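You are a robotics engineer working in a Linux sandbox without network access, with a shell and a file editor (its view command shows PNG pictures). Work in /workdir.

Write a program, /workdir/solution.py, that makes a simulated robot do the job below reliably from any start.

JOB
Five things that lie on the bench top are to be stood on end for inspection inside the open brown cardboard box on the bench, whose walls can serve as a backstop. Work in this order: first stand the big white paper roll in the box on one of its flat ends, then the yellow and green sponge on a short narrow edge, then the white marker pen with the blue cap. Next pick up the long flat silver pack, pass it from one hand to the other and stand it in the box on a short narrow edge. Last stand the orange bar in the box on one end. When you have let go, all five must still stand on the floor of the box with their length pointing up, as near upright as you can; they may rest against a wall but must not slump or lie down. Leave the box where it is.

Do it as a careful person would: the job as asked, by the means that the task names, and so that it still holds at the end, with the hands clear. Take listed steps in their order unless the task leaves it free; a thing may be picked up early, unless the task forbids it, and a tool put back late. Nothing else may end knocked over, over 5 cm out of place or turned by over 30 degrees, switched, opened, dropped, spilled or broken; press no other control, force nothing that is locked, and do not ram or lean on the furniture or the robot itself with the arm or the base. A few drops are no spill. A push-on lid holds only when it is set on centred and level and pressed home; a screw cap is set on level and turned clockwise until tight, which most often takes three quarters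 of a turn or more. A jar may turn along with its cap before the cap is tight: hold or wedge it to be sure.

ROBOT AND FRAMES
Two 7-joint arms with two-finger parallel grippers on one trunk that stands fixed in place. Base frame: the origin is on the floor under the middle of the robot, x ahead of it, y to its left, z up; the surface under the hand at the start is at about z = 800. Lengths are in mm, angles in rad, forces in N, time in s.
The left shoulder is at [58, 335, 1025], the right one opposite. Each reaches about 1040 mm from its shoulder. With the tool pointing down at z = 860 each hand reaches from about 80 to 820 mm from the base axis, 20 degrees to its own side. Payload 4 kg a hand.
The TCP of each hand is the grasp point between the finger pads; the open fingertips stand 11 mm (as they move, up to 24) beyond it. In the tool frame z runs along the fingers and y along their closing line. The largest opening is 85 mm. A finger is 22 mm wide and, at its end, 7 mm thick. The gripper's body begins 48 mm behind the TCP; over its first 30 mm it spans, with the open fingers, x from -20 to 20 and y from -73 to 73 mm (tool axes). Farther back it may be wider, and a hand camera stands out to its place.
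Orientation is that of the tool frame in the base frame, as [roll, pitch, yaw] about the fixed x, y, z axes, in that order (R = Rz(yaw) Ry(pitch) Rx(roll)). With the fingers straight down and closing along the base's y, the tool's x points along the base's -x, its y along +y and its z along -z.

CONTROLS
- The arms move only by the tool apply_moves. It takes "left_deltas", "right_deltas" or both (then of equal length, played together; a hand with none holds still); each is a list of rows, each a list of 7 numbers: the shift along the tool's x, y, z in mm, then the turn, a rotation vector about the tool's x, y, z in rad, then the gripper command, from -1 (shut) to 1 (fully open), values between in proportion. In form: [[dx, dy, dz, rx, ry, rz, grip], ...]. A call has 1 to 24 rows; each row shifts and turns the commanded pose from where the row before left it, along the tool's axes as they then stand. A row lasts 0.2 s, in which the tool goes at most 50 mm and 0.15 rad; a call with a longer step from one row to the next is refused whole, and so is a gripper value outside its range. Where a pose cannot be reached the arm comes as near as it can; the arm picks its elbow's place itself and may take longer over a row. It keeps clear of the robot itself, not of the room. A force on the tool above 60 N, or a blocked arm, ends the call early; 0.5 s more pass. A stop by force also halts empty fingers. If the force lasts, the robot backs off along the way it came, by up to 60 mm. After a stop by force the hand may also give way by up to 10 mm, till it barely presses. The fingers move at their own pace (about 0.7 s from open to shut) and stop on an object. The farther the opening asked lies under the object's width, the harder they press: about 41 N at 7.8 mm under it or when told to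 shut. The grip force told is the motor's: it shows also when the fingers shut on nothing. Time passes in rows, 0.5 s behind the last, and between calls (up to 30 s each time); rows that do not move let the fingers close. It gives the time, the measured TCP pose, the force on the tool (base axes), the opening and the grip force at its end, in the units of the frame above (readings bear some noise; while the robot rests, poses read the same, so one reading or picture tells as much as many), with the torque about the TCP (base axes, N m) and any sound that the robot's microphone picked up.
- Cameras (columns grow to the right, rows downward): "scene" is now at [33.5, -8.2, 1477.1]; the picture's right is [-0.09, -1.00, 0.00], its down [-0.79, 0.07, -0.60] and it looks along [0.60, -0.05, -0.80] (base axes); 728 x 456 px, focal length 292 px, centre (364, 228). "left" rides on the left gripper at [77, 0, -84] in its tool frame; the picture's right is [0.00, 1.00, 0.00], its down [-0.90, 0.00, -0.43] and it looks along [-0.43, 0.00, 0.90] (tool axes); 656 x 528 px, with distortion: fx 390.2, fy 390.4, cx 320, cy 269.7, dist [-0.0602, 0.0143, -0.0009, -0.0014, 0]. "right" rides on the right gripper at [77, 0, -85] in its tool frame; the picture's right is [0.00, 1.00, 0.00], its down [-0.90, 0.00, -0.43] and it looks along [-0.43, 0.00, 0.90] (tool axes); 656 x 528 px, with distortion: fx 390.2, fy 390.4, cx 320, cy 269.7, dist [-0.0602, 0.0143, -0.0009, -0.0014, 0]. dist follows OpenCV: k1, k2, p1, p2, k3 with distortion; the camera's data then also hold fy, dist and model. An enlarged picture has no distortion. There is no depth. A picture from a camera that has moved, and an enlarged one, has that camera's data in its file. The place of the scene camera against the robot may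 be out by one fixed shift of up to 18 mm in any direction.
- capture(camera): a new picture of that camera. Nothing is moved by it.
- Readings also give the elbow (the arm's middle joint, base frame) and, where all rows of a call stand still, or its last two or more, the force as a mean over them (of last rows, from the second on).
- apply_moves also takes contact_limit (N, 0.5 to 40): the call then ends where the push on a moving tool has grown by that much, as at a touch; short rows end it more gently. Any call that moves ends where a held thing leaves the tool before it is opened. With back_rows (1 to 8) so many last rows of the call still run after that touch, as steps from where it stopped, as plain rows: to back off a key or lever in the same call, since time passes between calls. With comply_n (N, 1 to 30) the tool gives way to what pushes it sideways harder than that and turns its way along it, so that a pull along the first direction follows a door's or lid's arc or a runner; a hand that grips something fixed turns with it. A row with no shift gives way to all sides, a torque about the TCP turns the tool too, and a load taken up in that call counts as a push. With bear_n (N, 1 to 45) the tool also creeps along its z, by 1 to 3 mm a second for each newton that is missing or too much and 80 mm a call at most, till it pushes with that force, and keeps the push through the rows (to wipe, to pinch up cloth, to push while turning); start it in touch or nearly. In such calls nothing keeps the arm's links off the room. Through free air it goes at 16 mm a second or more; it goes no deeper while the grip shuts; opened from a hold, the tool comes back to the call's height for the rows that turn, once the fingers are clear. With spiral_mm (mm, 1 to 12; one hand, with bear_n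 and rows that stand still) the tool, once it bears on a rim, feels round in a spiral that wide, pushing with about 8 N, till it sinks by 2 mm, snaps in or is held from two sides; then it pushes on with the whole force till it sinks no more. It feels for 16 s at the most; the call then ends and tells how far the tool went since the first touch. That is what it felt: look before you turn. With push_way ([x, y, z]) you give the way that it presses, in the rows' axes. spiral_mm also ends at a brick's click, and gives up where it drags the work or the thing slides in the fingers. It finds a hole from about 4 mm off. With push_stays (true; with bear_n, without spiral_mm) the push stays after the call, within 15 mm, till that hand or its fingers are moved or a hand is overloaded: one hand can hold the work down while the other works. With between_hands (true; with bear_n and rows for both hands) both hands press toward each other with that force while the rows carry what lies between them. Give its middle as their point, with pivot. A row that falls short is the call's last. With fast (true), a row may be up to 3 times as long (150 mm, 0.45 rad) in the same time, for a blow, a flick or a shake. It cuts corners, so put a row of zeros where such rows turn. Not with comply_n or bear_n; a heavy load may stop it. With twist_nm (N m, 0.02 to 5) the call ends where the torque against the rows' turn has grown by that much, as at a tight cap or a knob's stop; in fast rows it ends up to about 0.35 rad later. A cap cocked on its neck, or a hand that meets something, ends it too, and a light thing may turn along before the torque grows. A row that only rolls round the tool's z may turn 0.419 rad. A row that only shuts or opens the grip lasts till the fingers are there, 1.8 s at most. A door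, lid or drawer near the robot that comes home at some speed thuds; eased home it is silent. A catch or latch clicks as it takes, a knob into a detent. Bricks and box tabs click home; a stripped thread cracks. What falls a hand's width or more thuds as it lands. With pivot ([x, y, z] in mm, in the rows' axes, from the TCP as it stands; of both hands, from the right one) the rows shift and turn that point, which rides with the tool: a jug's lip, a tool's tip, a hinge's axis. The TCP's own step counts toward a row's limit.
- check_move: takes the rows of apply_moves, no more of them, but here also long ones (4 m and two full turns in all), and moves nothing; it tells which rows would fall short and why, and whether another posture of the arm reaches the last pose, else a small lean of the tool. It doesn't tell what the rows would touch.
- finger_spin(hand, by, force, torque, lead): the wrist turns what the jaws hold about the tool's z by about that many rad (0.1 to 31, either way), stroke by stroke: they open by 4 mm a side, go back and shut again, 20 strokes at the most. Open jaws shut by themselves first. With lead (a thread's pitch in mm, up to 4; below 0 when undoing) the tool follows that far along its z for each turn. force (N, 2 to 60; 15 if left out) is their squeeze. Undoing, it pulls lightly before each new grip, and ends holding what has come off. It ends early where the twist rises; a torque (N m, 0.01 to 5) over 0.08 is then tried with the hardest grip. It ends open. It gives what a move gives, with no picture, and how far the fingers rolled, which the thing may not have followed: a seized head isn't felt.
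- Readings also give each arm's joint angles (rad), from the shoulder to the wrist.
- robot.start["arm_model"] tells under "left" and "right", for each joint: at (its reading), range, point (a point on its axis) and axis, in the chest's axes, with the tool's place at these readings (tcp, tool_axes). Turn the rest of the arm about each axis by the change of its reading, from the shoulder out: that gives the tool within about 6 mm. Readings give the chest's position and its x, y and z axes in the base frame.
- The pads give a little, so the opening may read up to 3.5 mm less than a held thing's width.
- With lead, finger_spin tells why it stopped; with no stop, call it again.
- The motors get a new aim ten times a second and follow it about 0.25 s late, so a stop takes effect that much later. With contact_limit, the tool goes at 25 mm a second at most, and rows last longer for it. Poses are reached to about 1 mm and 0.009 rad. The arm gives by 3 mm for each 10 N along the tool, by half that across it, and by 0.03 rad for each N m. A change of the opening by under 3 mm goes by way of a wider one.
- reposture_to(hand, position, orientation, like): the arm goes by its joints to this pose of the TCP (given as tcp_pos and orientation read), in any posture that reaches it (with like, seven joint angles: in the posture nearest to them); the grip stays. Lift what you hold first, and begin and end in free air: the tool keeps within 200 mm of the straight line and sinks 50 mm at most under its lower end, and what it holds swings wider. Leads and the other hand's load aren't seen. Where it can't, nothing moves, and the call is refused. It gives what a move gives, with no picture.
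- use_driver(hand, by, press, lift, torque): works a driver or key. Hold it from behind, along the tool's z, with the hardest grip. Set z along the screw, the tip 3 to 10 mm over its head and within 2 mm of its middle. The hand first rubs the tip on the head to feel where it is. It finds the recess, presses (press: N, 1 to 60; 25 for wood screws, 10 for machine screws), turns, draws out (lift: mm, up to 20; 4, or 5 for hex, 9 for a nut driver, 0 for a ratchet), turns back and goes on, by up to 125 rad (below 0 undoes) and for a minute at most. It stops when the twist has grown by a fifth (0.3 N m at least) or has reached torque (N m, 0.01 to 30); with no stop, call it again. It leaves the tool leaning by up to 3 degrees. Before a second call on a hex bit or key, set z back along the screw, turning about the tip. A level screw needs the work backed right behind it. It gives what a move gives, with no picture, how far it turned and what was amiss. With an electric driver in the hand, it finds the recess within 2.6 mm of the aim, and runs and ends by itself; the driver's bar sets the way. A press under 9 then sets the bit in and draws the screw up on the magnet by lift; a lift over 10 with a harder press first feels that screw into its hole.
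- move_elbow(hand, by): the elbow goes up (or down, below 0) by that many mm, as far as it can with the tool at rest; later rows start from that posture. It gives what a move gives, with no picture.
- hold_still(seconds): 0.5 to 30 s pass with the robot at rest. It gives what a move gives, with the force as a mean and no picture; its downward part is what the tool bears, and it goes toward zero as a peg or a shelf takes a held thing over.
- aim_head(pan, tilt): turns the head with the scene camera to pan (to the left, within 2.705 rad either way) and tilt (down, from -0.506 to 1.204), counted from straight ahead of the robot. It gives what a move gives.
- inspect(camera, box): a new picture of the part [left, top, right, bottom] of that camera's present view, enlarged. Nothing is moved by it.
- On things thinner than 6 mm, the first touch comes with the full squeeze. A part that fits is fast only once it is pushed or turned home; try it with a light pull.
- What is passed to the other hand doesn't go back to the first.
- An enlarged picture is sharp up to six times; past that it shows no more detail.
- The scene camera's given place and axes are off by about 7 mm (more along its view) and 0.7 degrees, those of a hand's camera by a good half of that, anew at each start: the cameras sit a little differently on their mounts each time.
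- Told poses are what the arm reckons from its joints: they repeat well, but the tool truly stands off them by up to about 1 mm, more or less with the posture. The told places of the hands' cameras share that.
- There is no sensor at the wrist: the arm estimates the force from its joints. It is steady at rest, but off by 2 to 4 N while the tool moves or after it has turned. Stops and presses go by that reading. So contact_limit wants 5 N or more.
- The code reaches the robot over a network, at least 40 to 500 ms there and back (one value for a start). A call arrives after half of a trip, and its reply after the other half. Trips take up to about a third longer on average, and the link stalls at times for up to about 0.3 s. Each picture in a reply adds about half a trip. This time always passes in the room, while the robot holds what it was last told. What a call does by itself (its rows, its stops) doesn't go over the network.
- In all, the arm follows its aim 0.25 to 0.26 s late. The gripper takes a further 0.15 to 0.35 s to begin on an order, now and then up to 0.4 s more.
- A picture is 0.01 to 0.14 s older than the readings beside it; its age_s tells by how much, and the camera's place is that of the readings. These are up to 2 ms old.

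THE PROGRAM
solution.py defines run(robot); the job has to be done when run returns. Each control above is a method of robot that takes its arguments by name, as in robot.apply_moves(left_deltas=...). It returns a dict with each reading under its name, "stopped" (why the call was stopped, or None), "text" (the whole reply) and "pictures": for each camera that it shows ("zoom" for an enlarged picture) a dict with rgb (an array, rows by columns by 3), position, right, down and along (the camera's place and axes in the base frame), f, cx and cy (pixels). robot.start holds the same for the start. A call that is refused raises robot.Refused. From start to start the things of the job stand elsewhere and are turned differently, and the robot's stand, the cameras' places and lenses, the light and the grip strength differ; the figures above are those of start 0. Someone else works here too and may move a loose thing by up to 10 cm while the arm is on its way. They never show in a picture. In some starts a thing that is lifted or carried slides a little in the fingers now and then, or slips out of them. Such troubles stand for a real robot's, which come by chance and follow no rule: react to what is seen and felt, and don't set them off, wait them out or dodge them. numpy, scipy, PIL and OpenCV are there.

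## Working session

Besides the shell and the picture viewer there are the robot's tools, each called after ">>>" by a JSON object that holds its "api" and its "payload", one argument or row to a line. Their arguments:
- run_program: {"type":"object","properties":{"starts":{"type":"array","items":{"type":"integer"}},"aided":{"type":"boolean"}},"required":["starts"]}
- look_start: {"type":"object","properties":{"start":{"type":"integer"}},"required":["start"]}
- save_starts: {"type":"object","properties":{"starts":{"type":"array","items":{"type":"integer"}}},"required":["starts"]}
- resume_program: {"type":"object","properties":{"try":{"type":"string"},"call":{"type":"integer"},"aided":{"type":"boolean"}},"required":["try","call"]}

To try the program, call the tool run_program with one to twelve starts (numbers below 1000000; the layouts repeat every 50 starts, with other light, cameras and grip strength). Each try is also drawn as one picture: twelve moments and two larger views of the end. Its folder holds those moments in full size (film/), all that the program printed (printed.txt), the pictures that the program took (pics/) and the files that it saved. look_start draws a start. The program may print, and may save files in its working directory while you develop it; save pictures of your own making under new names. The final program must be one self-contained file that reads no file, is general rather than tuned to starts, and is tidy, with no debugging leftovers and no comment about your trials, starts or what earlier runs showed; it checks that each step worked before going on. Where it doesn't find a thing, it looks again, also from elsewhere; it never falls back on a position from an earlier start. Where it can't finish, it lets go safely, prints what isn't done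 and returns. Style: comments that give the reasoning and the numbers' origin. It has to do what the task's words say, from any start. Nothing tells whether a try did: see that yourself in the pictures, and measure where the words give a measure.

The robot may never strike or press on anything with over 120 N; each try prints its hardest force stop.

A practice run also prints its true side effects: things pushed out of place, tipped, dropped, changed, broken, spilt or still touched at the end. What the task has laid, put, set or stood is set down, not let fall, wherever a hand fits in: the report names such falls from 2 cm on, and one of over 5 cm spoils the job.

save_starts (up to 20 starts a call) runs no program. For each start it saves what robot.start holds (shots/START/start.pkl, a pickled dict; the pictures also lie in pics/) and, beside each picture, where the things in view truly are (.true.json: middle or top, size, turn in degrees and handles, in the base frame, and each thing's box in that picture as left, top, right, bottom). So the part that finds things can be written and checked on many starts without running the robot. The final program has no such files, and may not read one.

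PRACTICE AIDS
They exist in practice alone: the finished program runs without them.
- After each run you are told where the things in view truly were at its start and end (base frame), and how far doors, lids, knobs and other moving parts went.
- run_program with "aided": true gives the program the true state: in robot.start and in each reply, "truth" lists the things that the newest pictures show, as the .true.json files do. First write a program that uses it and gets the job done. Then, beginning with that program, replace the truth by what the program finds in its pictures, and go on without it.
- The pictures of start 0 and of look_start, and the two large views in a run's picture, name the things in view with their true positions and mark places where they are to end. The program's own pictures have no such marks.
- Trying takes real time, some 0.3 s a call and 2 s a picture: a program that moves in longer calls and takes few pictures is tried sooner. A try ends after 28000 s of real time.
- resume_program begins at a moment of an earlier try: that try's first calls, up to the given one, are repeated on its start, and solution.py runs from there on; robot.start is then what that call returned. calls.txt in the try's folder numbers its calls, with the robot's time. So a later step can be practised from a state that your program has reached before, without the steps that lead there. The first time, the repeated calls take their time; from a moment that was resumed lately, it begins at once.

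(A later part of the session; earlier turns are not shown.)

>>> {"api": "run_program", "payload": {
  "starts": [2,4,5,8,9,10,11,14,15,18,19,20],
  "aided": true
}}

```text
start 2: the program ran to its end; ended at 482 s after 221 calls; force stops 0; side effects: none; picture: runs/020_start2/film.png
truly, at the start (base frame, mm): till roll middle [580.0, 259.0, 833.0], turned 168.0 degrees; sponge middle [410.0, 382.0, 816.0]; marker pen middle [537.0, 15.0, 809.0], turned -148.0 degrees; dried fish pack middle [470.0, -150.0, 810.0], turned -90.0 degrees; crisp bar middle [470.0, -350.0, 814.0], turned -90.0 degrees; left carton flap middle [788.0, 202.0, 904.0], turned to 12.0 degrees (shut 0.0, open 270.0); front carton flap middle [709.0, -31.0, 904.0], turned to 11.9 degrees (shut 0.0, open 270.0); top bench drawer middle [590.0, 104.0, 686.0], slid to 0.0 (shut 0.0, open 455.0)
truly, at the end (base frame, mm): till roll middle [910.0, 119.0, 844.0], turned 21.0 degrees; stock carton top [851.0, 17.0, 804.0], turned -71.0 degrees; sponge middle [841.0, 91.0, 851.0]; marker pen middle [982.0, -71.0, 871.0], turned -19.0 degrees; dried fish pack middle [886.0, -134.0, 887.0], turned 33.0 degrees; crisp bar middle [969.0, 20.0, 866.0], turned -71.0 degrees
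truly, parts that move: left carton flap turns from 0 (shut) to 270 (open) degrees: 12 at the start, 12 to 12.1 on the way, 12.1 at the end; front carton flap turns from 0 (shut) to 270 (open) degrees: 11.9 at the start, 11.9 to 11.9 on the way, 11.9 at the end; top bench drawer slides from 0 (shut) to 455 (open) mm: 0 at the start, 0 to 0 on the way, 0 at the end; second bench drawer slides from 0 (shut) to 455 (open) mm: 0 at the start, 0 to 0 on the way, 0 at the end; third bench drawer slides from 0 (shut) to 455 (open) mm: 0 at the start, 0 to 0 on the way, 0 at the end; back carton flap turns from 0 (shut) to 270 (open) degrees: 11.9 at the start, 11.9 to 11.9 on the way, 11.9 at the end; right carton flap turns from 0 (shut) to 270 (open) degrees: 12 at the start, 12 to 12.1 on the way, 12.1 at the end; bars key slides from 0 (shut) to 3 (open) mm: -0 at the start, -0 to -0 on the way, -0 at the end
All five stand in the carton.

start 4: the program crashed; ended at 16 s after 14 calls; force stops 0; side effects: none; picture: runs/020_start4/film.png
truly, at the start (base frame, mm): till roll middle [499.0, 377.0, 833.0], turned -9.0 degrees; sponge middle [367.0, 283.0, 816.0]; marker pen middle [518.0, 215.0, 809.0], turned -118.0 degrees; dried fish pack middle [470.0, -150.0, 810.0], turned -90.0 degrees; crisp bar middle [470.0, -350.0, 814.0], turned -90.0 degrees; back carton flap middle [636.0, -107.0, 904.0], turned to 11.9 degrees (shut 0.0, open 270.0); left carton flap middle [736.0, -333.0, 904.0], turned to 12.0 degrees (shut 0.0, open 270.0); stock carton middle [782.0, -143.0, 885.0], turned 76.0 degrees; top bench drawer middle [590.0, 104.0, 686.0], slid to 0.0 (shut 0.0, open 455.0); right carton flap middle [828.0, 47.0, 904.0], turned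 to 12.0 degrees (shut 0.0, open 270.0)
truly, at the end (base frame, mm): till roll middle [499.0, 377.0, 833.0], turned -9.0 degrees; sponge middle [367.0, 283.0, 816.0]; marker pen middle [518.0, 215.0, 809.0], turned -118.0 degrees; dried fish pack middle [470.0, -150.0, 810.0], turned -90.0 degrees; crisp bar middle [470.0, -350.0, 814.0], turned -90.0 degrees
truly, parts that move: back carton flap turns from 0 (shut) to 270 (open) degrees: 11.9 at the start, 11.9 to 11.9 on the way, 11.9 at the end; left carton flap turns from 0 (shut) to 270 (open) degrees: 12 at the start, 12 to 12 on the way, 12 at the end; top bench drawer slides from 0 (shut) to 455 (open) mm: 0 at the start, 0 to 0 on the way, 0 at the end; right carton flap turns from 0 (shut) to 270 (open) degrees: 12 at the start, 12 to 12 on the way, 12 at the end
Traceback (most recent call last):
  File "solution.py", line 2056, in run
    j=_S['job']=Job(_Robot(robot)); j.run(); log('end')
                                    ~~~~~^^
  File "solution.py", line 1786, in run
    self.step(self.next_kind())
    ~~~~~~~~~^^^^^^^^^^^^^^^^^^
  File "solution.py", line 1802, in step
    self.fetch(kind)
    ~~~~~~~~~~^^^^^^
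  File "solution.py", line 2051, in g
    try: return f(s,*a)
                ~^^^^^^
  File "solution.py", line 1840, in fetch
    self.eyes.look_round(kind)
    ~~~~~~~~~~~~~~~~~~~~^^^^^^
  File "solution.py", line 1713, in look_round
    self.bot.park(hand)
    ~~~~~~~~~~~~~^^^^^^
  File "solution.py", line 1025, in park
    self.travel(hand, goal, hand_shape([self.openings[hand]]), beside)
    ~~~~~~~~~~~^^^^^^^^^^^^^^^^^^^^^^^^^^^^^^^^^^^^^^^^^^^^^^^^^^^^^^^
  File "solution.py", line 988, in travel
    path = route(self.room, hand, goal, shape, beside)
  File "solution.py", line 607, in route
    end_gaps = room.gap(hand, np.array([start, goal]), shape, beside)
  File "solution.py", line 547, in gap
    return np.minimum.reduce([self.hand_gap(tools, shape), self.link_gap(hand, joints), apart])
                              ~~~~~~~~~~~~~^^^^^^^^^^^^^^
  File "solution.py", line 507, in hand_gap
    distance = np.minimum.reduce([self.box_distance(points) + shape.slack,
                                  ~~~~~~~~~~~~~~~~~^^^^^^^^
  File "solution.py", line 475, in box_distance
    local = carry(inverse(self.box), points)
                  ~~~~~~~^^^^^^^^^^
  File "solution.py", line 72, in inverse
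    back = np.swapaxes(frame[..., :3, :3], -1, -2)
                       ~~~~~^^^^^^^^^^^^^
TypeError: 'NoneType' object is not subscriptable

start 5: the program crashed; ended at 16 s after 14 calls; force stops 0; side effects: none; picture: runs/020_start5/film.png
truly, at the start (base frame, mm): till roll middle [415.0, 363.0, 833.0], turned 97.0 degrees; sponge middle [305.0, 48.0, 816.0]; marker pen middle [476.0, -78.0, 809.0], turned 22.0 degrees; dried fish pack middle [420.0, -200.0, 810.0], turned -90.0 degrees; crisp bar middle [420.0, -400.0, 814.0], turned -90.0 degrees; left carton flap middle [743.0, -295.0, 904.0], turned to 12.0 degrees (shut 0.0, open 270.0); bars key middle [642.0, -569.0, 880.0], slid to -0.0 (shut 0.0, open 3.0); back carton flap middle [650.0, -66.0, 904.0], turned to 11.9 degrees (shut 0.0, open 270.0); bags key middle [642.0, -618.0, 880.0], slid to -0.0 (shut 0.0, open 3.0); crackers key middle [642.0, -668.0, 880.0], slid to -0.0 (shut 0.0, open 3.0); tare key middle [642.0, -717.0, 880.0], slid to -0.0 (shut 0.0, open 3.0); right carton flap middle [847.0, 82.0, 904.0], turned to 12.0 degrees (shut 0.0, open 270.0); stock carton middle [795.0, -106.0, 885.0], turned 75.0 degrees
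truly, at the end (base frame, mm): till roll middle [415.0, 363.0, 833.0], turned 97.0 degrees; sponge middle [305.0, 48.0, 816.0]; marker pen middle [476.0, -78.0, 809.0], turned 22.0 degrees; dried fish pack middle [420.0, -200.0, 810.0], turned -90.0 degrees; crisp bar middle [420.0, -400.0, 814.0], turned -90.0 degrees
truly, parts that move: left carton flap turns from 0 (shut) to 270 (open) degrees: 12 at the start, 12 to 12 on the way, 12 at the end; bars key slides from 0 (shut) to 3 (open) mm: -0 at the start, -0 to -0 on the way, -0 at the end; back carton flap turns from 0 (shut) to 270 (open) degrees: 11.9 at the start, 11.9 to 11.9 on the way, 11.9 at the end; bags key slides from 0 (shut) to 3 (open) mm: -0 at the start, -0 to -0 on the way, -0 at the end; crackers key slides from 0 (shut) to 3 (open) mm: -0 at the start, -0 to -0 on the way, -0 at the end; tare key slides from 0 (shut) to 3 (open) mm: -0 at the start, -0 to -0 on the way, -0 at the end; right carton flap turns from 0 (shut) to 270 (open) degrees: 12 at the start, 12 to 12 on the way, 12 at the end
Traceback (most recent call last):
  File "solution.py", line 2056, in run
    j=_S['job']=Job(_Robot(robot)); j.run(); log('end')
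                                    ~~~~~^^
  File "solution.py", line 1786, in run
    self.step(self.next_kind())
    ~~~~~~~~~^^^^^^^^^^^^^^^^^^
  File "solution.py", line 1802, in step
    self.fetch(kind)
    ~~~~~~~~~~^^^^^^
  File "solution.py", line 2051, in g
    try: return f(s,*a)
                ~^^^^^^
  File "solution.py", line 1840, in fetch
    self.eyes.look_round(kind)
    ~~~~~~~~~~~~~~~~~~~~^^^^^^
  File "solution.py", line 1713, in look_round
    self.bot.park(hand)
    ~~~~~~~~~~~~~^^^^^^
  File "solution.py", line 1025, in park
    self.travel(hand, goal, hand_shape([self.openings[hand]]), beside)
    ~~~~~~~~~~~^^^^^^^^^^^^^^^^^^^^^^^^^^^^^^^^^^^^^^^^^^^^^^^^^^^^^^^
  File "solution.py", line 988, in travel
    path = route(self.room, hand, goal, shape, beside)
  File "solution.py", line 607, in route
    end_gaps = room.gap(hand, np.array([start, goal]), shape, beside)
  File "solution.py", line 547, in gap
    return np.minimum.reduce([self.hand_gap(tools, shape), self.link_gap(hand, joints), apart])
                              ~~~~~~~~~~~~~^^^^^^^^^^^^^^
  File "solution.py", line 507, in hand_gap
    distance = np.minimum.reduce([self.box_distance(points) + shape.slack,
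                                  ~~~~~~~~~~~~~~~~~^^^^^^^^
  File "solution.py", line 475, in box_distance
    local = carry(inverse(self.box), points)
                  ~~~~~~~^^^^^^^^^^
  File "solution.py", line 72, in inverse
    back = np.swapaxes(frame[..., :3, :3], -1, -2)
                       ~~~~~^^^^^^^^^^^^^
TypeError: 'NoneType' object is not subscriptable

start 8: the program ran to its end; ended at 471 s after 242 calls; force stops 0; side effects: none; picture: runs/020_start8/film.png
truly, at the start (base frame, mm): till roll middle [494.0, 424.0, 833.0], turned 122.0 degrees; sponge middle [440.0, 289.0, 816.0]; marker pen middle [488.0, 72.0, 809.0], turned 107.0 degrees; dried fish pack middle [470.0, -150.0, 810.0], turned -90.0 degrees; crisp bar middle [470.0, -350.0, 814.0], turned -90.0 degrees; back carton flap middle [728.0, -89.0, 904.0], turned to 11.9 degrees (shut 0.0, open 270.0); left carton flap middle [731.0, -335.0, 904.0], turned to 12.0 degrees (shut 0.0, open 270.0)
truly, at the end (base frame, mm): till roll middle [794.0, -219.0, 844.0], turned 104.0 degrees; sponge middle [991.0, -121.0, 851.0]; marker pen middle [960.0, -185.0, 871.0], turned 4.0 degrees; dried fish pack middle [922.0, -274.0, 887.0], turned -127.0 degrees; crisp bar middle [929.0, -41.0, 866.0], turned -37.0 degrees
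truly, parts that move: back carton flap turns from 0 (shut) to 270 (open) degrees: 11.9 at the start, 11.9 to 11.9 on the way, 11.9 at the end; left carton flap turns from 0 (shut) to 270 (open) degrees: 12 at the start, 12 to 12.1 on the way, 12.1 at the end; top bench drawer slides from 0 (shut) to 455 (open) mm: 0 at the start, 0 to 0 on the way, 0 at the end; second bench drawer slides from 0 (shut) to 455 (open) mm: 0 at the start, 0 to 0 on the way, 0 at the end; right carton flap turns from 0 (shut) to 270 (open) degrees: 12 at the start, 12 to 12.1 on the way, 12.1 at the end; third bench drawer slides from 0 (shut) to 455 (open) mm: 0 at the start, 0 to 0 on the way, 0 at the end; bars key slides from 0 (shut) to 3 (open) mm: -0 at the start, -0 to -0 on the way, -0 at the end; bags key slides from 0 (shut) to 3 (open) mm: -0 at the start, -0 to -0 on the way, -0 at the end
silver pack: its spot in the carton is out of reach
silver pack: its spot in the carton is out of reach
All five stand in the carton.

start 9: the program ran to its end; ended at 477 s after 234 calls; force stops 0; side effects: none; picture: runs/020_start9/film.png
truly, at the start (base frame, mm): till roll middle [601.0, 395.0, 833.0], turned -110.0 degrees; sponge middle [414.0, 126.0, 816.0]; marker pen middle [639.0, 87.0, 809.0], turned 124.0 degrees; dried fish pack middle [520.0, -150.0, 810.0], turned -90.0 degrees; crisp bar middle [520.0, -350.0, 814.0], turned -90.0 degrees; front carton flap middle [744.0, -41.0, 904.0], turned to 11.9 degrees (shut 0.0, open 270.0)
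truly, at the end (base frame, mm): till roll middle [964.0, 8.0, 844.0], turned 22.0 degrees; sponge middle [906.0, -56.0, 851.0]; marker pen middle [1002.0, -61.0, 871.0], turned 27.0 degrees; dried fish pack middle [919.0, 95.0, 887.0], turned -33.0 degrees; crisp bar middle [1000.0, -144.0, 866.0], turned 86.0 degrees
truly, parts that move: front carton flap turns from 0 (shut) to 270 (open) degrees: 11.9 at the start, 11.9 to 11.9 on the way, 11.9 at the end; right carton flap turns from 0 (shut) to 270 (open) degrees: 12 at the start, 12 to 12.1 on the way, 12.1 at the end; bars key slides from 0 (shut) to 3 (open) mm: -0 at the start, -0 to -0 on the way, -0 at the end; top bench drawer slides from 0 (shut) to 455 (open) mm: 0 at the start, 0 to 0 on the way, 0 at the end; left carton flap turns from 0 (shut) to 270 (open) degrees: 12 at the start, 12 to 12.1 on the way, 12.1 at the end; second bench drawer slides from 0 (shut) to 455 (open) mm: 0 at the start, 0 to 0 on the way, 0 at the end; back carton flap turns from 0 (shut) to 270 (open) degrees: 11.9 at the start, 11.9 to 11.9 on the way, 11.9 at the end; bags key slides from 0 (shut) to 3 (open) mm: -0 at the start, -0 to -0 on the way, -0 at the end
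All five stand in the carton.

start 10: the program crashed; ended at 15 s after 14 calls; force stops 0; side effects: none; picture: runs/020_start10/film.png
truly, at the start (base frame, mm): till roll middle [525.0, 351.0, 833.0], turned -42.0 degrees; sponge middle [548.0, 219.0, 816.0]; marker pen middle [497.0, 34.0, 809.0], turned -29.0 degrees; dried fish pack middle [520.0, -150.0, 810.0], turned -90.0 degrees; crisp bar middle [520.0, -350.0, 814.0], turned -90.0 degrees; left carton flap middle [686.0, 140.0, 904.0], turned to 12.0 degrees (shut 0.0, open 270.0)
truly, at the end (base frame, mm): till roll middle [525.0, 351.0, 833.0], turned -42.0 degrees; sponge middle [548.0, 219.0, 816.0]; marker pen middle [497.0, 34.0, 809.0], turned -29.0 degrees; dried fish pack middle [520.0, -150.0, 810.0], turned -90.0 degrees; crisp bar middle [520.0, -350.0, 814.0], turned -90.0 degrees
truly, parts that move: left carton flap turns from 0 (shut) to 270 (open) degrees: 12 at the start, 12 to 12 on the way, 12 at the end
Traceback (most recent call last):
  File "solution.py", line 2056, in run
    j=_S['job']=Job(_Robot(robot)); j.run(); log('end')
                                    ~~~~~^^
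  File "solution.py", line 1786, in run
    self.step(self.next_kind())
    ~~~~~~~~~^^^^^^^^^^^^^^^^^^
  File "solution.py", line 1802, in step
    self.fetch(kind)
    ~~~~~~~~~~^^^^^^
  File "solution.py", line 2051, in g
    try: return f(s,*a)
                ~^^^^^^
  File "solution.py", line 1840, in fetch
    self.eyes.look_round(kind)
    ~~~~~~~~~~~~~~~~~~~~^^^^^^
  File "solution.py", line 1713, in look_round
    self.bot.park(hand)
    ~~~~~~~~~~~~~^^^^^^
  File "solution.py", line 1025, in park
    self.travel(hand, goal, hand_shape([self.openings[hand]]), beside)
    ~~~~~~~~~~~^^^^^^^^^^^^^^^^^^^^^^^^^^^^^^^^^^^^^^^^^^^^^^^^^^^^^^^
  File "solution.py", line 988, in travel
    path = route(self.room, hand, goal, shape, beside)
  File "solution.py", line 607, in route
    end_gaps = room.gap(hand, np.array([start, goal]), shape, beside)
  File "solution.py", line 547, in gap
    return np.minimum.reduce([self.hand_gap(tools, shape), self.link_gap(hand, joints), apart])
                              ~~~~~~~~~~~~~^^^^^^^^^^^^^^
  File "solution.py", line 507, in hand_gap
    distance = np.minimum.reduce([self.box_distance(points) + shape.slack,
                                  ~~~~~~~~~~~~~~~~~^^^^^^^^
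  File "solution.py", line 475, in box_distance
    local = carry(inverse(self.box), points)
                  ~~~~~~~^^^^^^^^^^
  File "solution.py", line 72, in inverse
    back = np.swapaxes(frame[..., :3, :3], -1, -2)
                       ~~~~~^^^^^^^^^^^^^
TypeError: 'NoneType' object is not subscriptable

start 11: the program ran to its end; ended at 467 s after 225 calls; force stops 0; side effects: none; picture: runs/020_start11/film.png
truly, at the start (base frame, mm): till roll middle [463.0, 349.0, 833.0], turned -79.0 degrees; sponge middle [494.0, 219.0, 816.0]; marker pen middle [429.0, 51.0, 809.0], turned -85.0 degrees; dried fish pack middle [520.0, -150.0, 810.0], turned -90.0 degrees; crisp bar middle [520.0, -350.0, 814.0], turned -90.0 degrees; back carton flap middle [776.0, -145.0, 904.0], turned to 11.9 degrees (shut 0.0, open 270.0)
truly, at the end (base frame, mm): till roll middle [1005.0, -137.0, 844.0], turned 15.0 degrees; sponge middle [937.0, -169.0, 851.0]; marker pen middle [1033.0, -72.0, 871.0], turned 9.0 degrees; dried fish pack middle [959.0, -20.0, 887.0], turned -37.0 degrees; crisp bar middle [1026.0, -264.0, 866.0], turned 82.0 degrees
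truly, parts that move: back carton flap turns from 0 (shut) to 270 (open) degrees: 11.9 at the start, 11.9 to 11.9 on the way, 11.9 at the end; top bench drawer slides from 0 (shut) to 455 (open) mm: 0 at the start, 0 to 0 on the way, 0 at the end; second bench drawer slides from 0 (shut) to 455 (open) mm: 0 at the start, 0 to 0 on the way, 0 at the end; right carton flap turns from 0 (shut) to 270 (open) degrees: 12 at the start, 12 to 12.1 on the way, 12.1 at the end; front carton flap turns from 0 (shut) to 270 (open) degrees: 11.9 at the start, 11.9 to 11.9 on the way, 11.9 at the end; left carton flap turns from 0 (shut) to 270 (open) degrees: 12 at the start, 12 to 12.1 on the way, 12.1 at the end; bars key slides from 0 (shut) to 3 (open) mm: -0 at the start, -0 to -0 on the way, -0 at the end; bags key slides from 0 (shut) to 3 (open) mm: -0 at the start, -0 to -0 on the way, -0 at the end
All five stand in the carton.

start 14: the program crashed; ended at 17 s after 14 calls; force stops 0; side effects: none; picture: runs/020_start14/film.png
truly, at the start (base frame, mm): till roll middle [408.0, 497.0, 833.0], turned -79.0 degrees; sponge middle [444.0, 290.0, 816.0]; marker pen middle [523.0, 101.0, 809.0], turned 158.0 degrees; dried fish pack middle [470.0, -100.0, 810.0], turned -90.0 degrees; crisp bar middle [470.0, -300.0, 814.0], turned -90.0 degrees; front carton flap middle [721.0, 40.0, 904.0], turned to 11.9 degrees (shut 0.0, open 270.0); right carton flap middle [738.0, -206.0, 904.0], turned to 12.0 degrees (shut 0.0, open 270.0); top bench drawer middle [590.0, 154.0, 686.0], slid to 0.0 (shut 0.0, open 455.0)
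truly, at the end (base frame, mm): till roll middle [408.0, 497.0, 833.0], turned -79.0 degrees; sponge middle [444.0, 290.0, 816.0]; marker pen middle [523.0, 101.0, 809.0], turned 158.0 degrees; dried fish pack middle [470.0, -100.0, 810.0], turned -90.0 degrees; crisp bar middle [470.0, -300.0, 814.0], turned -90.0 degrees
truly, parts that move: front carton flap turns from 0 (shut) to 270 (open) degrees: 11.9 at the start, 11.9 to 11.9 on the way, 11.9 at the end; right carton flap turns from 0 (shut) to 270 (open) degrees: 12 at the start, 12 to 12 on the way, 12 at the end; top bench drawer slides from 0 (shut) to 455 (open) mm: 0 at the start, 0 to 0 on the way, 0 at the end
Traceback (most recent call last):
  File "solution.py", line 2056, in run
    j=_S['job']=Job(_Robot(robot)); j.run(); log('end')
                                    ~~~~~^^
  File "solution.py", line 1786, in run
    self.step(self.next_kind())
    ~~~~~~~~~^^^^^^^^^^^^^^^^^^
  File "solution.py", line 1802, in step
    self.fetch(kind)
    ~~~~~~~~~~^^^^^^
  File "solution.py", line 2051, in g
    try: return f(s,*a)
                ~^^^^^^
  File "solution.py", line 1840, in fetch
    self.eyes.look_round(kind)
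    ~~~~~~~~~~~~~~~~~~~~^^^^^^
  File "solution.py", line 1713, in look_round
    self.bot.park(hand)
    ~~~~~~~~~~~~~^^^^^^
  File "solution.py", line 1025, in park
    self.travel(hand, goal, hand_shape([self.openings[hand]]), beside)
    ~~~~~~~~~~~^^^^^^^^^^^^^^^^^^^^^^^^^^^^^^^^^^^^^^^^^^^^^^^^^^^^^^^
  File "solution.py", line 988, in travel
    path = route(self.room, hand, goal, shape, beside)
  File "solution.py", line 607, in route
    end_gaps = room.gap(hand, np.array([start, goal]), shape, beside)
  File "solution.py", line 547, in gap
    return np.minimum.reduce([self.hand_gap(tools, shape), self.link_gap(hand, joints), apart])
                              ~~~~~~~~~~~~~^^^^^^^^^^^^^^
  File "solution.py", line 507, in hand_gap
    distance = np.minimum.reduce([self.box_distance(points) + shape.slack,
                                  ~~~~~~~~~~~~~~~~~^^^^^^^^
  File "solution.py", line 475, in box_distance
    local = carry(inverse(self.box), points)
                  ~~~~~~~^^^^^^^^^^
  File "solution.py", line 72, in inverse
    back = np.swapaxes(frame[..., :3, :3], -1, -2)
                       ~~~~~^^^^^^^^^^^^^
TypeError: 'NoneType' object is not subscriptable

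start 15: the program crashed; ended at 15 s after 14 calls; force stops 0; side effects: none; picture: runs/020_start15/film.png
truly, at the start (base frame, mm): till roll middle [524.0, 454.0, 833.0], turned -145.0 degrees; sponge middle [356.0, 476.0, 816.0]; marker pen middle [346.0, 201.0, 809.0], turned 81.0 degrees; dried fish pack middle [420.0, -100.0, 810.0], turned -90.0 degrees; crisp bar middle [420.0, -300.0, 814.0], turned -90.0 degrees; back carton flap middle [647.0, -185.0, 904.0], turned to 11.9 degrees (shut 0.0, open 270.0)
truly, at the end (base frame, mm): till roll middle [524.0, 454.0, 833.0], turned -145.0 degrees; sponge middle [356.0, 476.0, 816.0]; marker pen middle [346.0, 201.0, 809.0], turned 81.0 degrees; dried fish pack middle [420.0, -100.0, 810.0], turned -90.0 degrees; crisp bar middle [420.0, -300.0, 814.0], turned -90.0 degrees
truly, parts that move: back carton flap turns from 0 (shut) to 270 (open) degrees: 11.9 at the start, 11.9 to 11.9 on the way, 11.9 at the end
Traceback (most recent call last):
  File "solution.py", line 2056, in run
    j=_S['job']=Job(_Robot(robot)); j.run(); log('end')
                                    ~~~~~^^
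  File "solution.py", line 1786, in run
    self.step(self.next_kind())
    ~~~~~~~~~^^^^^^^^^^^^^^^^^^
  File "solution.py", line 1802, in step
    self.fetch(kind)
    ~~~~~~~~~~^^^^^^
  File "solution.py", line 2051, in g
    try: return f(s,*a)
                ~^^^^^^
  File "solution.py", line 1840, in fetch
    self.eyes.look_round(kind)
    ~~~~~~~~~~~~~~~~~~~~^^^^^^
  File "solution.py", line 1713, in look_round
    self.bot.park(hand)
    ~~~~~~~~~~~~~^^^^^^
  File "solution.py", line 1025, in park
    self.travel(hand, goal, hand_shape([self.openings[hand]]), beside)
    ~~~~~~~~~~~^^^^^^^^^^^^^^^^^^^^^^^^^^^^^^^^^^^^^^^^^^^^^^^^^^^^^^^
  File "solution.py", line 988, in travel
    path = route(self.room, hand, goal, shape, beside)
  File "solution.py", line 607, in route
    end_gaps = room.gap(hand, np.array([start, goal]), shape, beside)
  File "solution.py", line 547, in gap
    return np.minimum.reduce([self.hand_gap(tools, shape), self.link_gap(hand, joints), apart])
                              ~~~~~~~~~~~~~^^^^^^^^^^^^^^
  File "solution.py", line 507, in hand_gap
    distance = np.minimum.reduce([self.box_distance(points) + shape.slack,
                                  ~~~~~~~~~~~~~~~~~^^^^^^^^
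  File "solution.py", line 475, in box_distance
    local = carry(inverse(self.box), points)
                  ~~~~~~~^^^^^^^^^^
  File "solution.py", line 72, in inverse
    back = np.swapaxes(frame[..., :3, :3], -1, -2)
                       ~~~~~^^^^^^^^^^^^^
TypeError: 'NoneType' object is not subscriptable

start 18: the program ran to its end; ended at 446 s after 212 calls; force stops 0; side effects: none; picture: runs/020_start18/film.png
truly, at the start (base frame, mm): till roll middle [380.0, 235.0, 833.0], turned 55.0 degrees; stock carton top [851.0, -50.0, 804.0], turned -35.0 degrees; sponge middle [555.0, -4.0, 816.0]; marker pen middle [455.0, 119.0, 809.0], turned -10.0 degrees; dried fish pack middle [470.0, -200.0, 810.0], turned -90.0 degrees; crisp bar middle [470.0, -400.0, 814.0], turned -90.0 degrees; left carton flap middle [691.0, 62.0, 904.0], turned to 12.0 degrees (shut 0.0, open 270.0); front carton flap middle [765.0, -173.0, 904.0], turned to 11.9 degrees (shut 0.0, open 270.0); top bench drawer middle [590.0, 54.0, 686.0], slid to 0.0 (shut 0.0, open 455.0); bars key middle [692.0, -569.0, 880.0], slid to -0.0 (shut 0.0, open 3.0); tomato snack bag middle [850.0, 300.0, 821.0], turned -90.0 degrees
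truly, at the end (base frame, mm): till roll middle [974.0, -54.0, 844.0], turned -164.0 degrees; stock carton top [851.0, -50.0, 804.0], turned -35.0 degrees; sponge middle [849.0, -78.0, 851.0]; marker pen middle [931.0, 13.0, 871.0], turned 3.0 degrees; dried fish pack middle [970.0, -151.0, 887.0], turned -111.0 degrees; crisp bar middle [854.0, 87.0, 866.0], turned -35.0 degrees
truly, parts that move: left carton flap turns from 0 (shut) to 270 (open) degrees: 12 at the start, 12 to 12.1 on the way, 12.1 at the end; front carton flap turns from 0 (shut) to 270 (open) degrees: 11.9 at the start, 11.9 to 11.9 on the way, 11.9 at the end; top bench drawer slides from 0 (shut) to 455 (open) mm: 0 at the start, 0 to 0 on the way, 0 at the end; bars key slides from 0 (shut) to 3 (open) mm: -0 at the start, -0 to -0 on the way, -0 at the end; second bench drawer slides from 0 (shut) to 455 (open) mm: 0 at the start, 0 to 0 on the way, 0 at the end; back carton flap turns from 0 (shut) to 270 (open) degrees: 11.9 at the start, 11.9 to 11.9 on the way, 11.9 at the end; right carton flap turns from 0 (shut) to 270 (open) degrees: 12 at the start, 12 to 12.1 on the way, 12.1 at the end; bags key slides from 0 (shut) to 3 (open) mm: -0 at the start, -0 to -0 on the way, -0 at the end
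All five stand in the carton.

start 19: the program crashed; ended at 15 s after 14 calls; force stops 0; side effects: none; picture: runs/020_start19/film.png
truly, at the start (base frame, mm): till roll middle [421.0, 261.0, 833.0], turned -5.0 degrees; sponge middle [301.0, 69.0, 816.0]; marker pen middle [504.0, 180.0, 809.0], turned -83.0 degrees; dried fish pack middle [420.0, -200.0, 810.0], turned -90.0 degrees; crisp bar middle [420.0, -400.0, 814.0], turned -90.0 degrees; back carton flap middle [649.0, -24.0, 904.0], turned to 11.9 degrees (shut 0.0, open 270.0); right carton flap middle [781.0, 184.0, 904.0], turned to 12.0 degrees (shut 0.0, open 270.0)
truly, at the end (base frame, mm): till roll middle [421.0, 261.0, 833.0], turned -5.0 degrees; sponge middle [301.0, 69.0, 816.0]; marker pen middle [504.0, 180.0, 809.0], turned -83.0 degrees; dried fish pack middle [420.0, -200.0, 810.0], turned -90.0 degrees; crisp bar middle [420.0, -400.0, 814.0], turned -90.0 degrees
truly, parts that move: back carton flap turns from 0 (shut) to 270 (open) degrees: 11.9 at the start, 11.9 to 11.9 on the way, 11.9 at the end; right carton flap turns from 0 (shut) to 270 (open) degrees: 12 at the start, 12 to 12 on the way, 12 at the end
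Traceback (most recent call last):
  File "solution.py", line 2056, in run
    j=_S['job']=Job(_Robot(robot)); j.run(); log('end')
                                    ~~~~~^^
  File "solution.py", line 1786, in run
    self.step(self.next_kind())
    ~~~~~~~~~^^^^^^^^^^^^^^^^^^
  File "solution.py", line 1802, in step
    self.fetch(kind)
    ~~~~~~~~~~^^^^^^
  File "solution.py", line 2051, in g
    try: return f(s,*a)
                ~^^^^^^
  File "solution.py", line 1840, in fetch
    self.eyes.look_round(kind)
    ~~~~~~~~~~~~~~~~~~~~^^^^^^
  File "solution.py", line 1713, in look_round
    self.bot.park(hand)
    ~~~~~~~~~~~~~^^^^^^
  File "solution.py", line 1025, in park
    self.travel(hand, goal, hand_shape([self.openings[hand]]), beside)
    ~~~~~~~~~~~^^^^^^^^^^^^^^^^^^^^^^^^^^^^^^^^^^^^^^^^^^^^^^^^^^^^^^^
  File "solution.py", line 988, in travel
    path = route(self.room, hand, goal, shape, beside)
  File "solution.py", line 607, in route
    end_gaps = room.gap(hand, np.array([start, goal]), shape, beside)
  File "solution.py", line 547, in gap
    return np.minimum.reduce([self.hand_gap(tools, shape), self.link_gap(hand, joints), apart])
                              ~~~~~~~~~~~~~^^^^^^^^^^^^^^
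  File "solution.py", line 507, in hand_gap
    distance = np.minimum.reduce([self.box_distance(points) + shape.slack,
                                  ~~~~~~~~~~~~~~~~~^^^^^^^^
  File "solution.py", line 475, in box_distance
    local = carry(inverse(self.box), points)
                  ~~~~~~~^^^^^^^^^^
  File "solution.py", line 72, in inverse
    back = np.swapaxes(frame[..., :3, :3], -1, -2)
                       ~~~~~^^^^^^^^^^^^^
TypeError: 'NoneType' object is not subscriptable

start 20: the program ran to its end; ended at 482 s after 239 calls; force stops 0; side effects: none; picture: runs/020_start20/film.png
truly, at the start (base frame, mm): till roll middle [370.0, 230.0, 833.0], turned 2.0 degrees; sponge middle [419.0, 366.0, 816.0]; marker pen middle [458.0, 78.0, 809.0], turned -93.0 degrees; dried fish pack middle [470.0, -150.0, 810.0], turned -90.0 degrees; crisp bar middle [470.0, -350.0, 814.0], turned -90.0 degrees; front carton flap middle [737.0, -4.0, 904.0], turned to 11.9 degrees (shut 0.0, open 270.0); right carton flap middle [836.0, -230.0, 904.0], turned to 12.0 degrees (shut 0.0, open 270.0); bars key middle [692.0, -519.0, 880.0], slid to -0.0 (shut 0.0, open 3.0); bags key middle [692.0, -568.0, 880.0], slid to -0.0 (shut 0.0, open 3.0)
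truly, at the end (base frame, mm): till roll middle [957.0, -58.0, 844.0], turned 170.0 degrees; sponge middle [840.0, -106.0, 851.0]; marker pen middle [1010.0, 11.0, 871.0], turned -22.0 degrees; dried fish pack middle [976.0, -147.0, 887.0], turned -104.0 degrees; crisp bar middle [962.0, 98.0, 866.0], turned -44.0 degrees
truly, parts that move: front carton flap turns from 0 (shut) to 270 (open) degrees: 11.9 at the start, 11.9 to 11.9 on the way, 11.9 at the end; right carton flap turns from 0 (shut) to 270 (open) degrees: 12 at the start, 12 to 12 on the way, 12 at the end; bars key slides from 0 (shut) to 3 (open) mm: -0 at the start, -0 to -0 on the way, -0 at the end; bags key slides from 0 (shut) to 3 (open) mm: -0 at the start, -0 to -0 on the way, -0 at the end; top bench drawer slides from 0 (shut) to 455 (open) mm: 0 at the start, 0 to 0 on the way, 0 at the end; second bench drawer slides from 0 (shut) to 455 (open) mm: 0 at the start, 0 to 0 on the way, 0 at the end; left carton flap turns from 0 (shut) to 270 (open) degrees: 12 at the start, 12 to 12 on the way, 12 at the end; back carton flap turns from 0 (shut) to 270 (open) degrees: 11.9 at the start, 11.9 to 11.9 on the way, 11.9 at the end
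All five stand in the carton.
```

```bash
cd /workdir && cut -c1-150 runs/020_start8/log.txt | grep -v "scene" | head -120; cat runs/020_start4/calls.txt | cut -c1-150 | head -16
```

```text
   12 fetch paper roll
   12   carton True [ 849.8 -180.3] 53.2 
   12 layout r20t1(-66,22) r58t1(133,-77) r60t1(62,-96) r68t1(-54,-114 s0) r68t1(156,21 s-0)
   46   fit #14 left paper roll 0.87 [493.1 425.2 833. ] true off [ 0.  -0.1  1.5] tilt 0 exp 0.0
   49   fit #15 left paper roll 0.89 [492.6 423.1 833. ] true off [ 0.  -1.6 -0.1] tilt 0 exp 0.0
   56   grip #16 paper roll left 800 65.5 true off [ 0.1 -0.9 -0.6] tilt 0 exp 0.3
   58   track #17 paper roll agree 0.66 slid [-0.3  0.2  0.1] 1.4 z 951 w 65.5 true off [-1.1 -0.7 -1.3] tilt 3 exp 1.7
   58 put_on_bench paper roll
   74   track #18 paper roll agree 0.41 slid [0.1 0.3 0.3] 0.5 z 927 w 65.5 true off [-1.3 -1.5 -0. ] tilt 91 exp 89.6
   79   track #19 paper roll agree 0.50 slid [ 0.  -0.1  0.3] 0.3 z 853 w 65.5 true off [-0.7 -1.3  0. ] tilt 91 exp 89.5
   82   touch 0.7 [-0.1, -2.0, -0.1]
   82   track #20 paper roll agree 0.51 slid [-0.8 -0.1 -0.8] 0.5 z 840 w 65.5 true off [ 0.2 -1.1  0.7] tilt 91 exp 89.1
   86 fetch paper roll
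   92   carton True [ 849.9 -180.3] 53.2 
  107   fit #24 right paper roll 0.89 [600.   47.5 840. ] true off [-0.3 -1.4  0. ] tilt 90 exp 90.0
  110   fit #25 right paper roll 0.81 [600.7  48.3 840. ] true off [ 0.6 -0.8  0. ] tilt 90 exp 90.0
  115   grip #26 paper roll right 800 67.2 true off [ 0.5 -0.7  0. ] tilt 90 exp 89.9
  118   track #27 paper roll agree 0.68 slid [ 0.5 -0.2  0.1] -0.1 z 965 w 67.2 true off [ 0.4  0.1 -0.5] tilt 90 exp 89.7
  118 put_in_box paper roll
  123   track #28 paper roll agree 0.51 slid [-0.7  0.3 -0.6] 0.2 z 1034 w 66.0 true off [ 1.  -0.8 -0.2] tilt 89 exp 89.7
  123   carton False [ 849.9 -180.3] 53.2 [848.0, -179.0, 885.0]
  128   track #30 paper roll agree 0.52 slid [0.2 0.3 0.1] -0.0 z 901 w 66.0 true off [ 0.  -0.5 -0.7] tilt 90 exp 89.6
  131   track #31 paper roll agree 0.53 slid [ 0.2 -0.2  0.2] 0.0 z 856 w 66.0 true off [ 0.3 -0.3 -0.7] tilt 89 exp 89.7
  136   touch 0.3 [0.0, 0.0, 0.3]
  136   track #32 paper roll agree 0.50 slid [-0.3  0.  -0.3] 0.0 z 844 w 66.0 true off [ 0.1 -0.5 -0.2] tilt 90 exp 89.8
  142   fit #33 right paper roll 1.10 [ 793.7 -220.5  844. ] true off [-0.1 -1.5  0. ] tilt 90 exp 90.0
  142 fetch sponge
  149   carton True [ 849.8 -180.3] 53.1 
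  164   fit #37 right sponge 1.04 [440.6 288.2 816. ] true off [ 0.   0.2 -1. ] tilt None exp 0.0
  168   fit #38 right sponge 1.05 [440.7 287.1 816. ] true off [ 0.  -0.3 -2. ] tilt None exp 0.0
  175   grip #39 sponge right 800 47.1 true off [-0.1 -0.9 -4.2] tilt None exp 0.1
  177   track #40 sponge agree 0.53 slid [-3.8  0.  -2.3] -0.5 z 926 w 46.5 true off [ 0.8 -0.4 -2.9] tilt None exp 0.4
  177 put_in_box sponge
  188   track #41 sponge agree 0.40 slid [ 1.   0.1 -0.7] -0.8 z 1040 w 46.5 true off [ 0.5 -0.6 -1.7] tilt None exp 89.2
  188   carton False [ 849.8 -180.3] 53.1 [848.0, -179.0, 885.0]
  192   track #43 sponge agree 0.44 slid [-0.6  0.1  0.6] -0.1 z 881 w 46.5 true off [ 0.  -0.4 -2.4] tilt None exp 89.1
  195   track #44 sponge agree 0.44 slid [-1.3  0.1 -0.2] -0.2 z 862 w 46.5 true off [ 1.2 -0.7 -1.7] tilt None exp 89.5
  198   track #45 sponge agree 0.41 slid [ 0.7  0.  -0.2] -0.0 z 850 w 46.7 true off [ 1.3 -0.1  0.2] tilt None exp 89.8
  205   fit #46 right sponge 1.01 [ 993.1 -122.2  850. ] true off [ 1.6 -2.6  1. ] tilt None exp 90.0
  205 fetch marker pen
  212   carton True [ 849.7 -180.2] 53.2 
  225   fit #50 right marker pen 0.88 [487.7  69.  809. ] true off [ 0.  -1.1 -2.8] tilt 0 exp 0.0
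  229   fit #51 right marker pen 0.82 [487.1  69.2 809. ] true off [ 0.  -1.6 -2.4] tilt 0 exp 0.0
  235   grip #52 marker pen right 800 16.8 true off [-0.  -2.1 -2.7] tilt 0 exp 0.0
  238   track #53 marker pen agree 0.77 slid [-0.2 -0.1 -0. ] 0.1 z 928 w 16.8 true off [-0.3 -2.6 -2.6] tilt 0 exp 0.0
  238 put_in_box marker pen
  248   track #54 marker pen agree 0.20 slid [1.9 0.5 2.3] 3.2 z 1065 w 16.8 true off [-2.  -2.5 -4.8] tilt 90 exp 86.7
  248   carton False [ 849.7 -180.2] 53.2 [848.0, -179.0, 885.0]
  248 put_in_box marker pen
  252   track #56 marker pen agree 0.27 slid [-0.2  0.2  0.4] 0.5 z 1063 w 16.8 true off [-1.7 -2.6 -5.4] tilt 87 exp 89.4
  252   carton False [ 849.7 -180.2] 53.2 [848.0, -179.0, 885.0]
  256   track #58 marker pen agree 0.29 slid [0.4 0.1 0.9] 0.2 z 905 w 16.8 true off [-2.1 -3.1 -6.4] tilt 87 exp 89.2
  259   track #59 marker pen agree 0.26 slid [-0.2  0.   0.3] 0.2 z 883 w 16.8 true off [-1.8 -3.5 -6.4] tilt 86 exp 89.5
  264   touch 6.1 [0.4, -0.5, 0.4]
  264   track #60 marker pen agree 0.27 slid [ 0.6 -0.   1. ] -0.4 z 879 w 16.8 true off [-2.2 -2.8 -6.8] tilt 86 exp 89.9
  270   fit #61 right marker pen 0.96 [ 961.8 -187.3  871.5] true off [ 1.4 -2.6 -0.5] tilt 90 exp 90.0
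  270 fetch silver pack
  277   carton True [ 849.8 -180.5] 53.1 
  290   fit #65 left silver pack 1.01 [ 468.3 -149.3  810. ] true off [ 0.  -0.7 -1.7] tilt 90 exp 0.0
  292   fit #66 left silver pack 1.00 [ 468.1 -149.1  810. ] true off [ 0.  -0.9 -1.9] tilt 90 exp 0.0
  298   grip #67 silver pack left 800 49.7 true off [ 0.   0.2 -1.9] tilt 90 exp 0.0
  300   track #68 silver pack agree 0.67 slid [-2.1 -0.2 -0.2] 2.1 z 934 w 49.7 true off [-0.2  0.2 -2.1] tilt 92 exp 2.1
  300 pass_over silver pack
  315   track #69 silver pack agree 0.47 slid [-2.5 -0.3  0.4] 2.4 z 998 w 49.2 true off [ 0.1  1.2 -0.8] tilt 93 exp 2.4
  325   track #70 silver pack agree 0.46 slid [ 0.1 -0.3 -0. ] -0.1 z 875 w 49.2 true off [ 0.4  1.3 -1. ] tilt 90 exp 0.2
  328   track #71 silver pack agree 0.47 slid [ 0.  -0.   0.1] -0.0 z 875 w 49.2 true off [ 0.4  1.3 -0.9] tilt 90 exp 0.2
  334   grip #72 silver pack right 800 49.2 true off [0.3 0.5 1. ] tilt 90 exp 0.2
  352   track #73 silver pack agree 0.82 slid [ 0.4 -0.2 -0.3] -0.1 z 935 w 49.2 true off [0.5 0.3 1.4] tilt 90 exp 0.2
  352 put_in_box silver pack
  360   track #74 silver pack agree 0.59 slid [-4.6  0.5 -1.4] 3.9 z 1077 w 49.2 true off [ 1.3 -0.3  2.3] tilt 0 exp 90.0
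  360   carton True [ 914.1 -169.8] -36.4 [848.0, -179.0, 885.0]
  360 put_in_box silver pack
  360 SETBACK its spot in the carton is out of reach
  360 layout r64t1(148,14 s30) r60t1(16,106 s-30)
  360 put_in_box silver pack
  368   track #76 silver pack agree 0.59 slid [ 0.6  0.5 -0.4] -0.1 z 1078 w 49.2 true off [ 0.5 -1.6  3. ] tilt 4 exp 86.2
  368   carton True [ 849.9 -180.3] 53.2 [848.0, -179.0, 885.0]
  368 put_in_box silver pack
  368 SETBACK its spot in the carton is out of reach
  368 layout r64t1(-34,-114 s0) r68t1(156,21 s-0)
  368 put_in_box silver pack
  377   track #78 silver pack agree 0.64 slid [-0.7  0.1  0.3] 0.1 z 1078 w 49.2 true off [ 1.  -1.4  2.6] tilt 4 exp 85.8
  377   carton False [ 849.9 -180.3] 53.2 [848.0, -179.0, 885.0]
  382   track #80 silver pack agree 0.66 slid [ 0.3 -0.  -0. ] -0.0 z 917 w 49.2 true off [ 1.6 -1.   1.8] tilt 4 exp 86.2
  385   track #81 silver pack agree 0.66 slid [-0.1  0.1  0.2] 0.1 z 898 w 49.2 true off [ 1.3 -1.4  2.7] tilt 4 exp 86.2
  389   touch 0.6 [0.9, -0.4, 1.3]
  389   track #82 silver pack agree 0.66 slid [-0.3  0.  -2.8] 0.1 z 885 w 49.2 true off [ 1.2 -1.5  2.2] tilt 4 exp 86.1
  396   fit #83 right silver pack 0.88 [ 922.8 -276.4  886.8] true off [ 2.1 -1.5  0.1] tilt 5 exp 86.0
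  396 fetch orange bar
  402   carton True [ 849.7 -180.2] 53.2 
  412   fit #87 right orange bar 0.98 [ 471.3 -351.   814. ] true off [ 0.  -0.9 -1.3] tilt 90 exp 0.0
  415   fit #88 right orange bar 1.00 [ 471.1 -350.8  814. ] true off [ 0.  -0.8 -1.1] tilt 90 exp 0.0
  420   grip #89 orange bar right 800 29.9 true off [ 0.1 -1.  -1.2] tilt 90 exp 0.3
  423   track #90 orange bar agree 0.82 slid [ 0.7 -0.3  0. ] -0.0 z 938 w 29.9 true off [-0.   0.2 -1.5] tilt 90 exp 0.2
  423 put_in_box orange bar
  432   track #91 orange bar agree 0.65 slid [-2.2  0.  -2.7] 2.9 z 1054 w 29.9 true off [-1.2 -0.2 -0.7] tilt 1 exp 88.9
  432   carton False [ 849.7 -180.2] 53.2 [848.0, -179.0, 885.0]
  432 put_in_box orange bar
  435   track #93 orange bar agree 0.66 slid [ 0.1 -0.2 -0.6] -0.0 z 1056 w 29.9 true off [-1.7  0.  -1.1] tilt 4 exp 86.2
  435   carton False [ 849.7 -180.2] 53.2 [848.0, -179.0, 885.0]
  440   track #95 orange bar agree 0.62 slid [ 0.5 -0.2  0.5] -0.1 z 896 w 29.9 true off [-1.7  0.2 -0.9] tilt 4 exp 85.7
  443   track #96 orange bar agree 0.60 slid [-0.1  0.6  0.4] 0.2 z 878 w 29.9 true off [-1.7 -0.3 -1.1] tilt 4 exp 85.7
  448   touch 1.2 [0.1, 0.4, 0.4]
  448   track #97 orange bar agree 0.63 slid [ 0.  -0.2 -0. ] -0.1 z 868 w 29.9 true off [-1.1  0.2 -1.9] tilt 4 exp 86.4
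  454   fit #98 right orange bar 0.90 [929.9 -41.2 866.3] true off [ 0.4 -0.9 -0.4] tilt 5 exp 86.0
  462   fit #99 right sponge 1.02 [ 993.8 -121.4  850. ] true off [ 2.7 -1.1  1. ] tilt None exp 90.0
  462   fit #99 right orange bar 0.91 [930.6 -42.1 866.3] true off [ 0.  -2.  -0.4] tilt 5 exp 86.0
  462   fit #99 right silver pack 0.83 [ 922.6 -276.7  886.8] true off [ 2.  -1.8  0.1] tilt 5 exp 86.0
  462   fit #99 right marker pen 0.97 [ 962.3 -187.5  871.5] true off [ 1.9 -2.8 -0.5] tilt 90 exp 90.0
  462   fit #99 right paper roll 1.10 [ 793.9 -220.8  844. ] true off [ 0.1 -1.8  0. ] tilt 90 exp 90.0
  471 end
1 1.3 s aim_head
2 4.7 s apply_moves
3 4.9 s capture
4 5.3 s capture
5 8.7 s apply_moves
6 9.0 s capture
7 9.3 s capture
8 14.0 s apply_moves
9 14.2 s capture
10 14.6 s capture
11 15.0 s capture
12 15.3 s inspect
13 15.7 s inspect
14 16.1 s inspect
```

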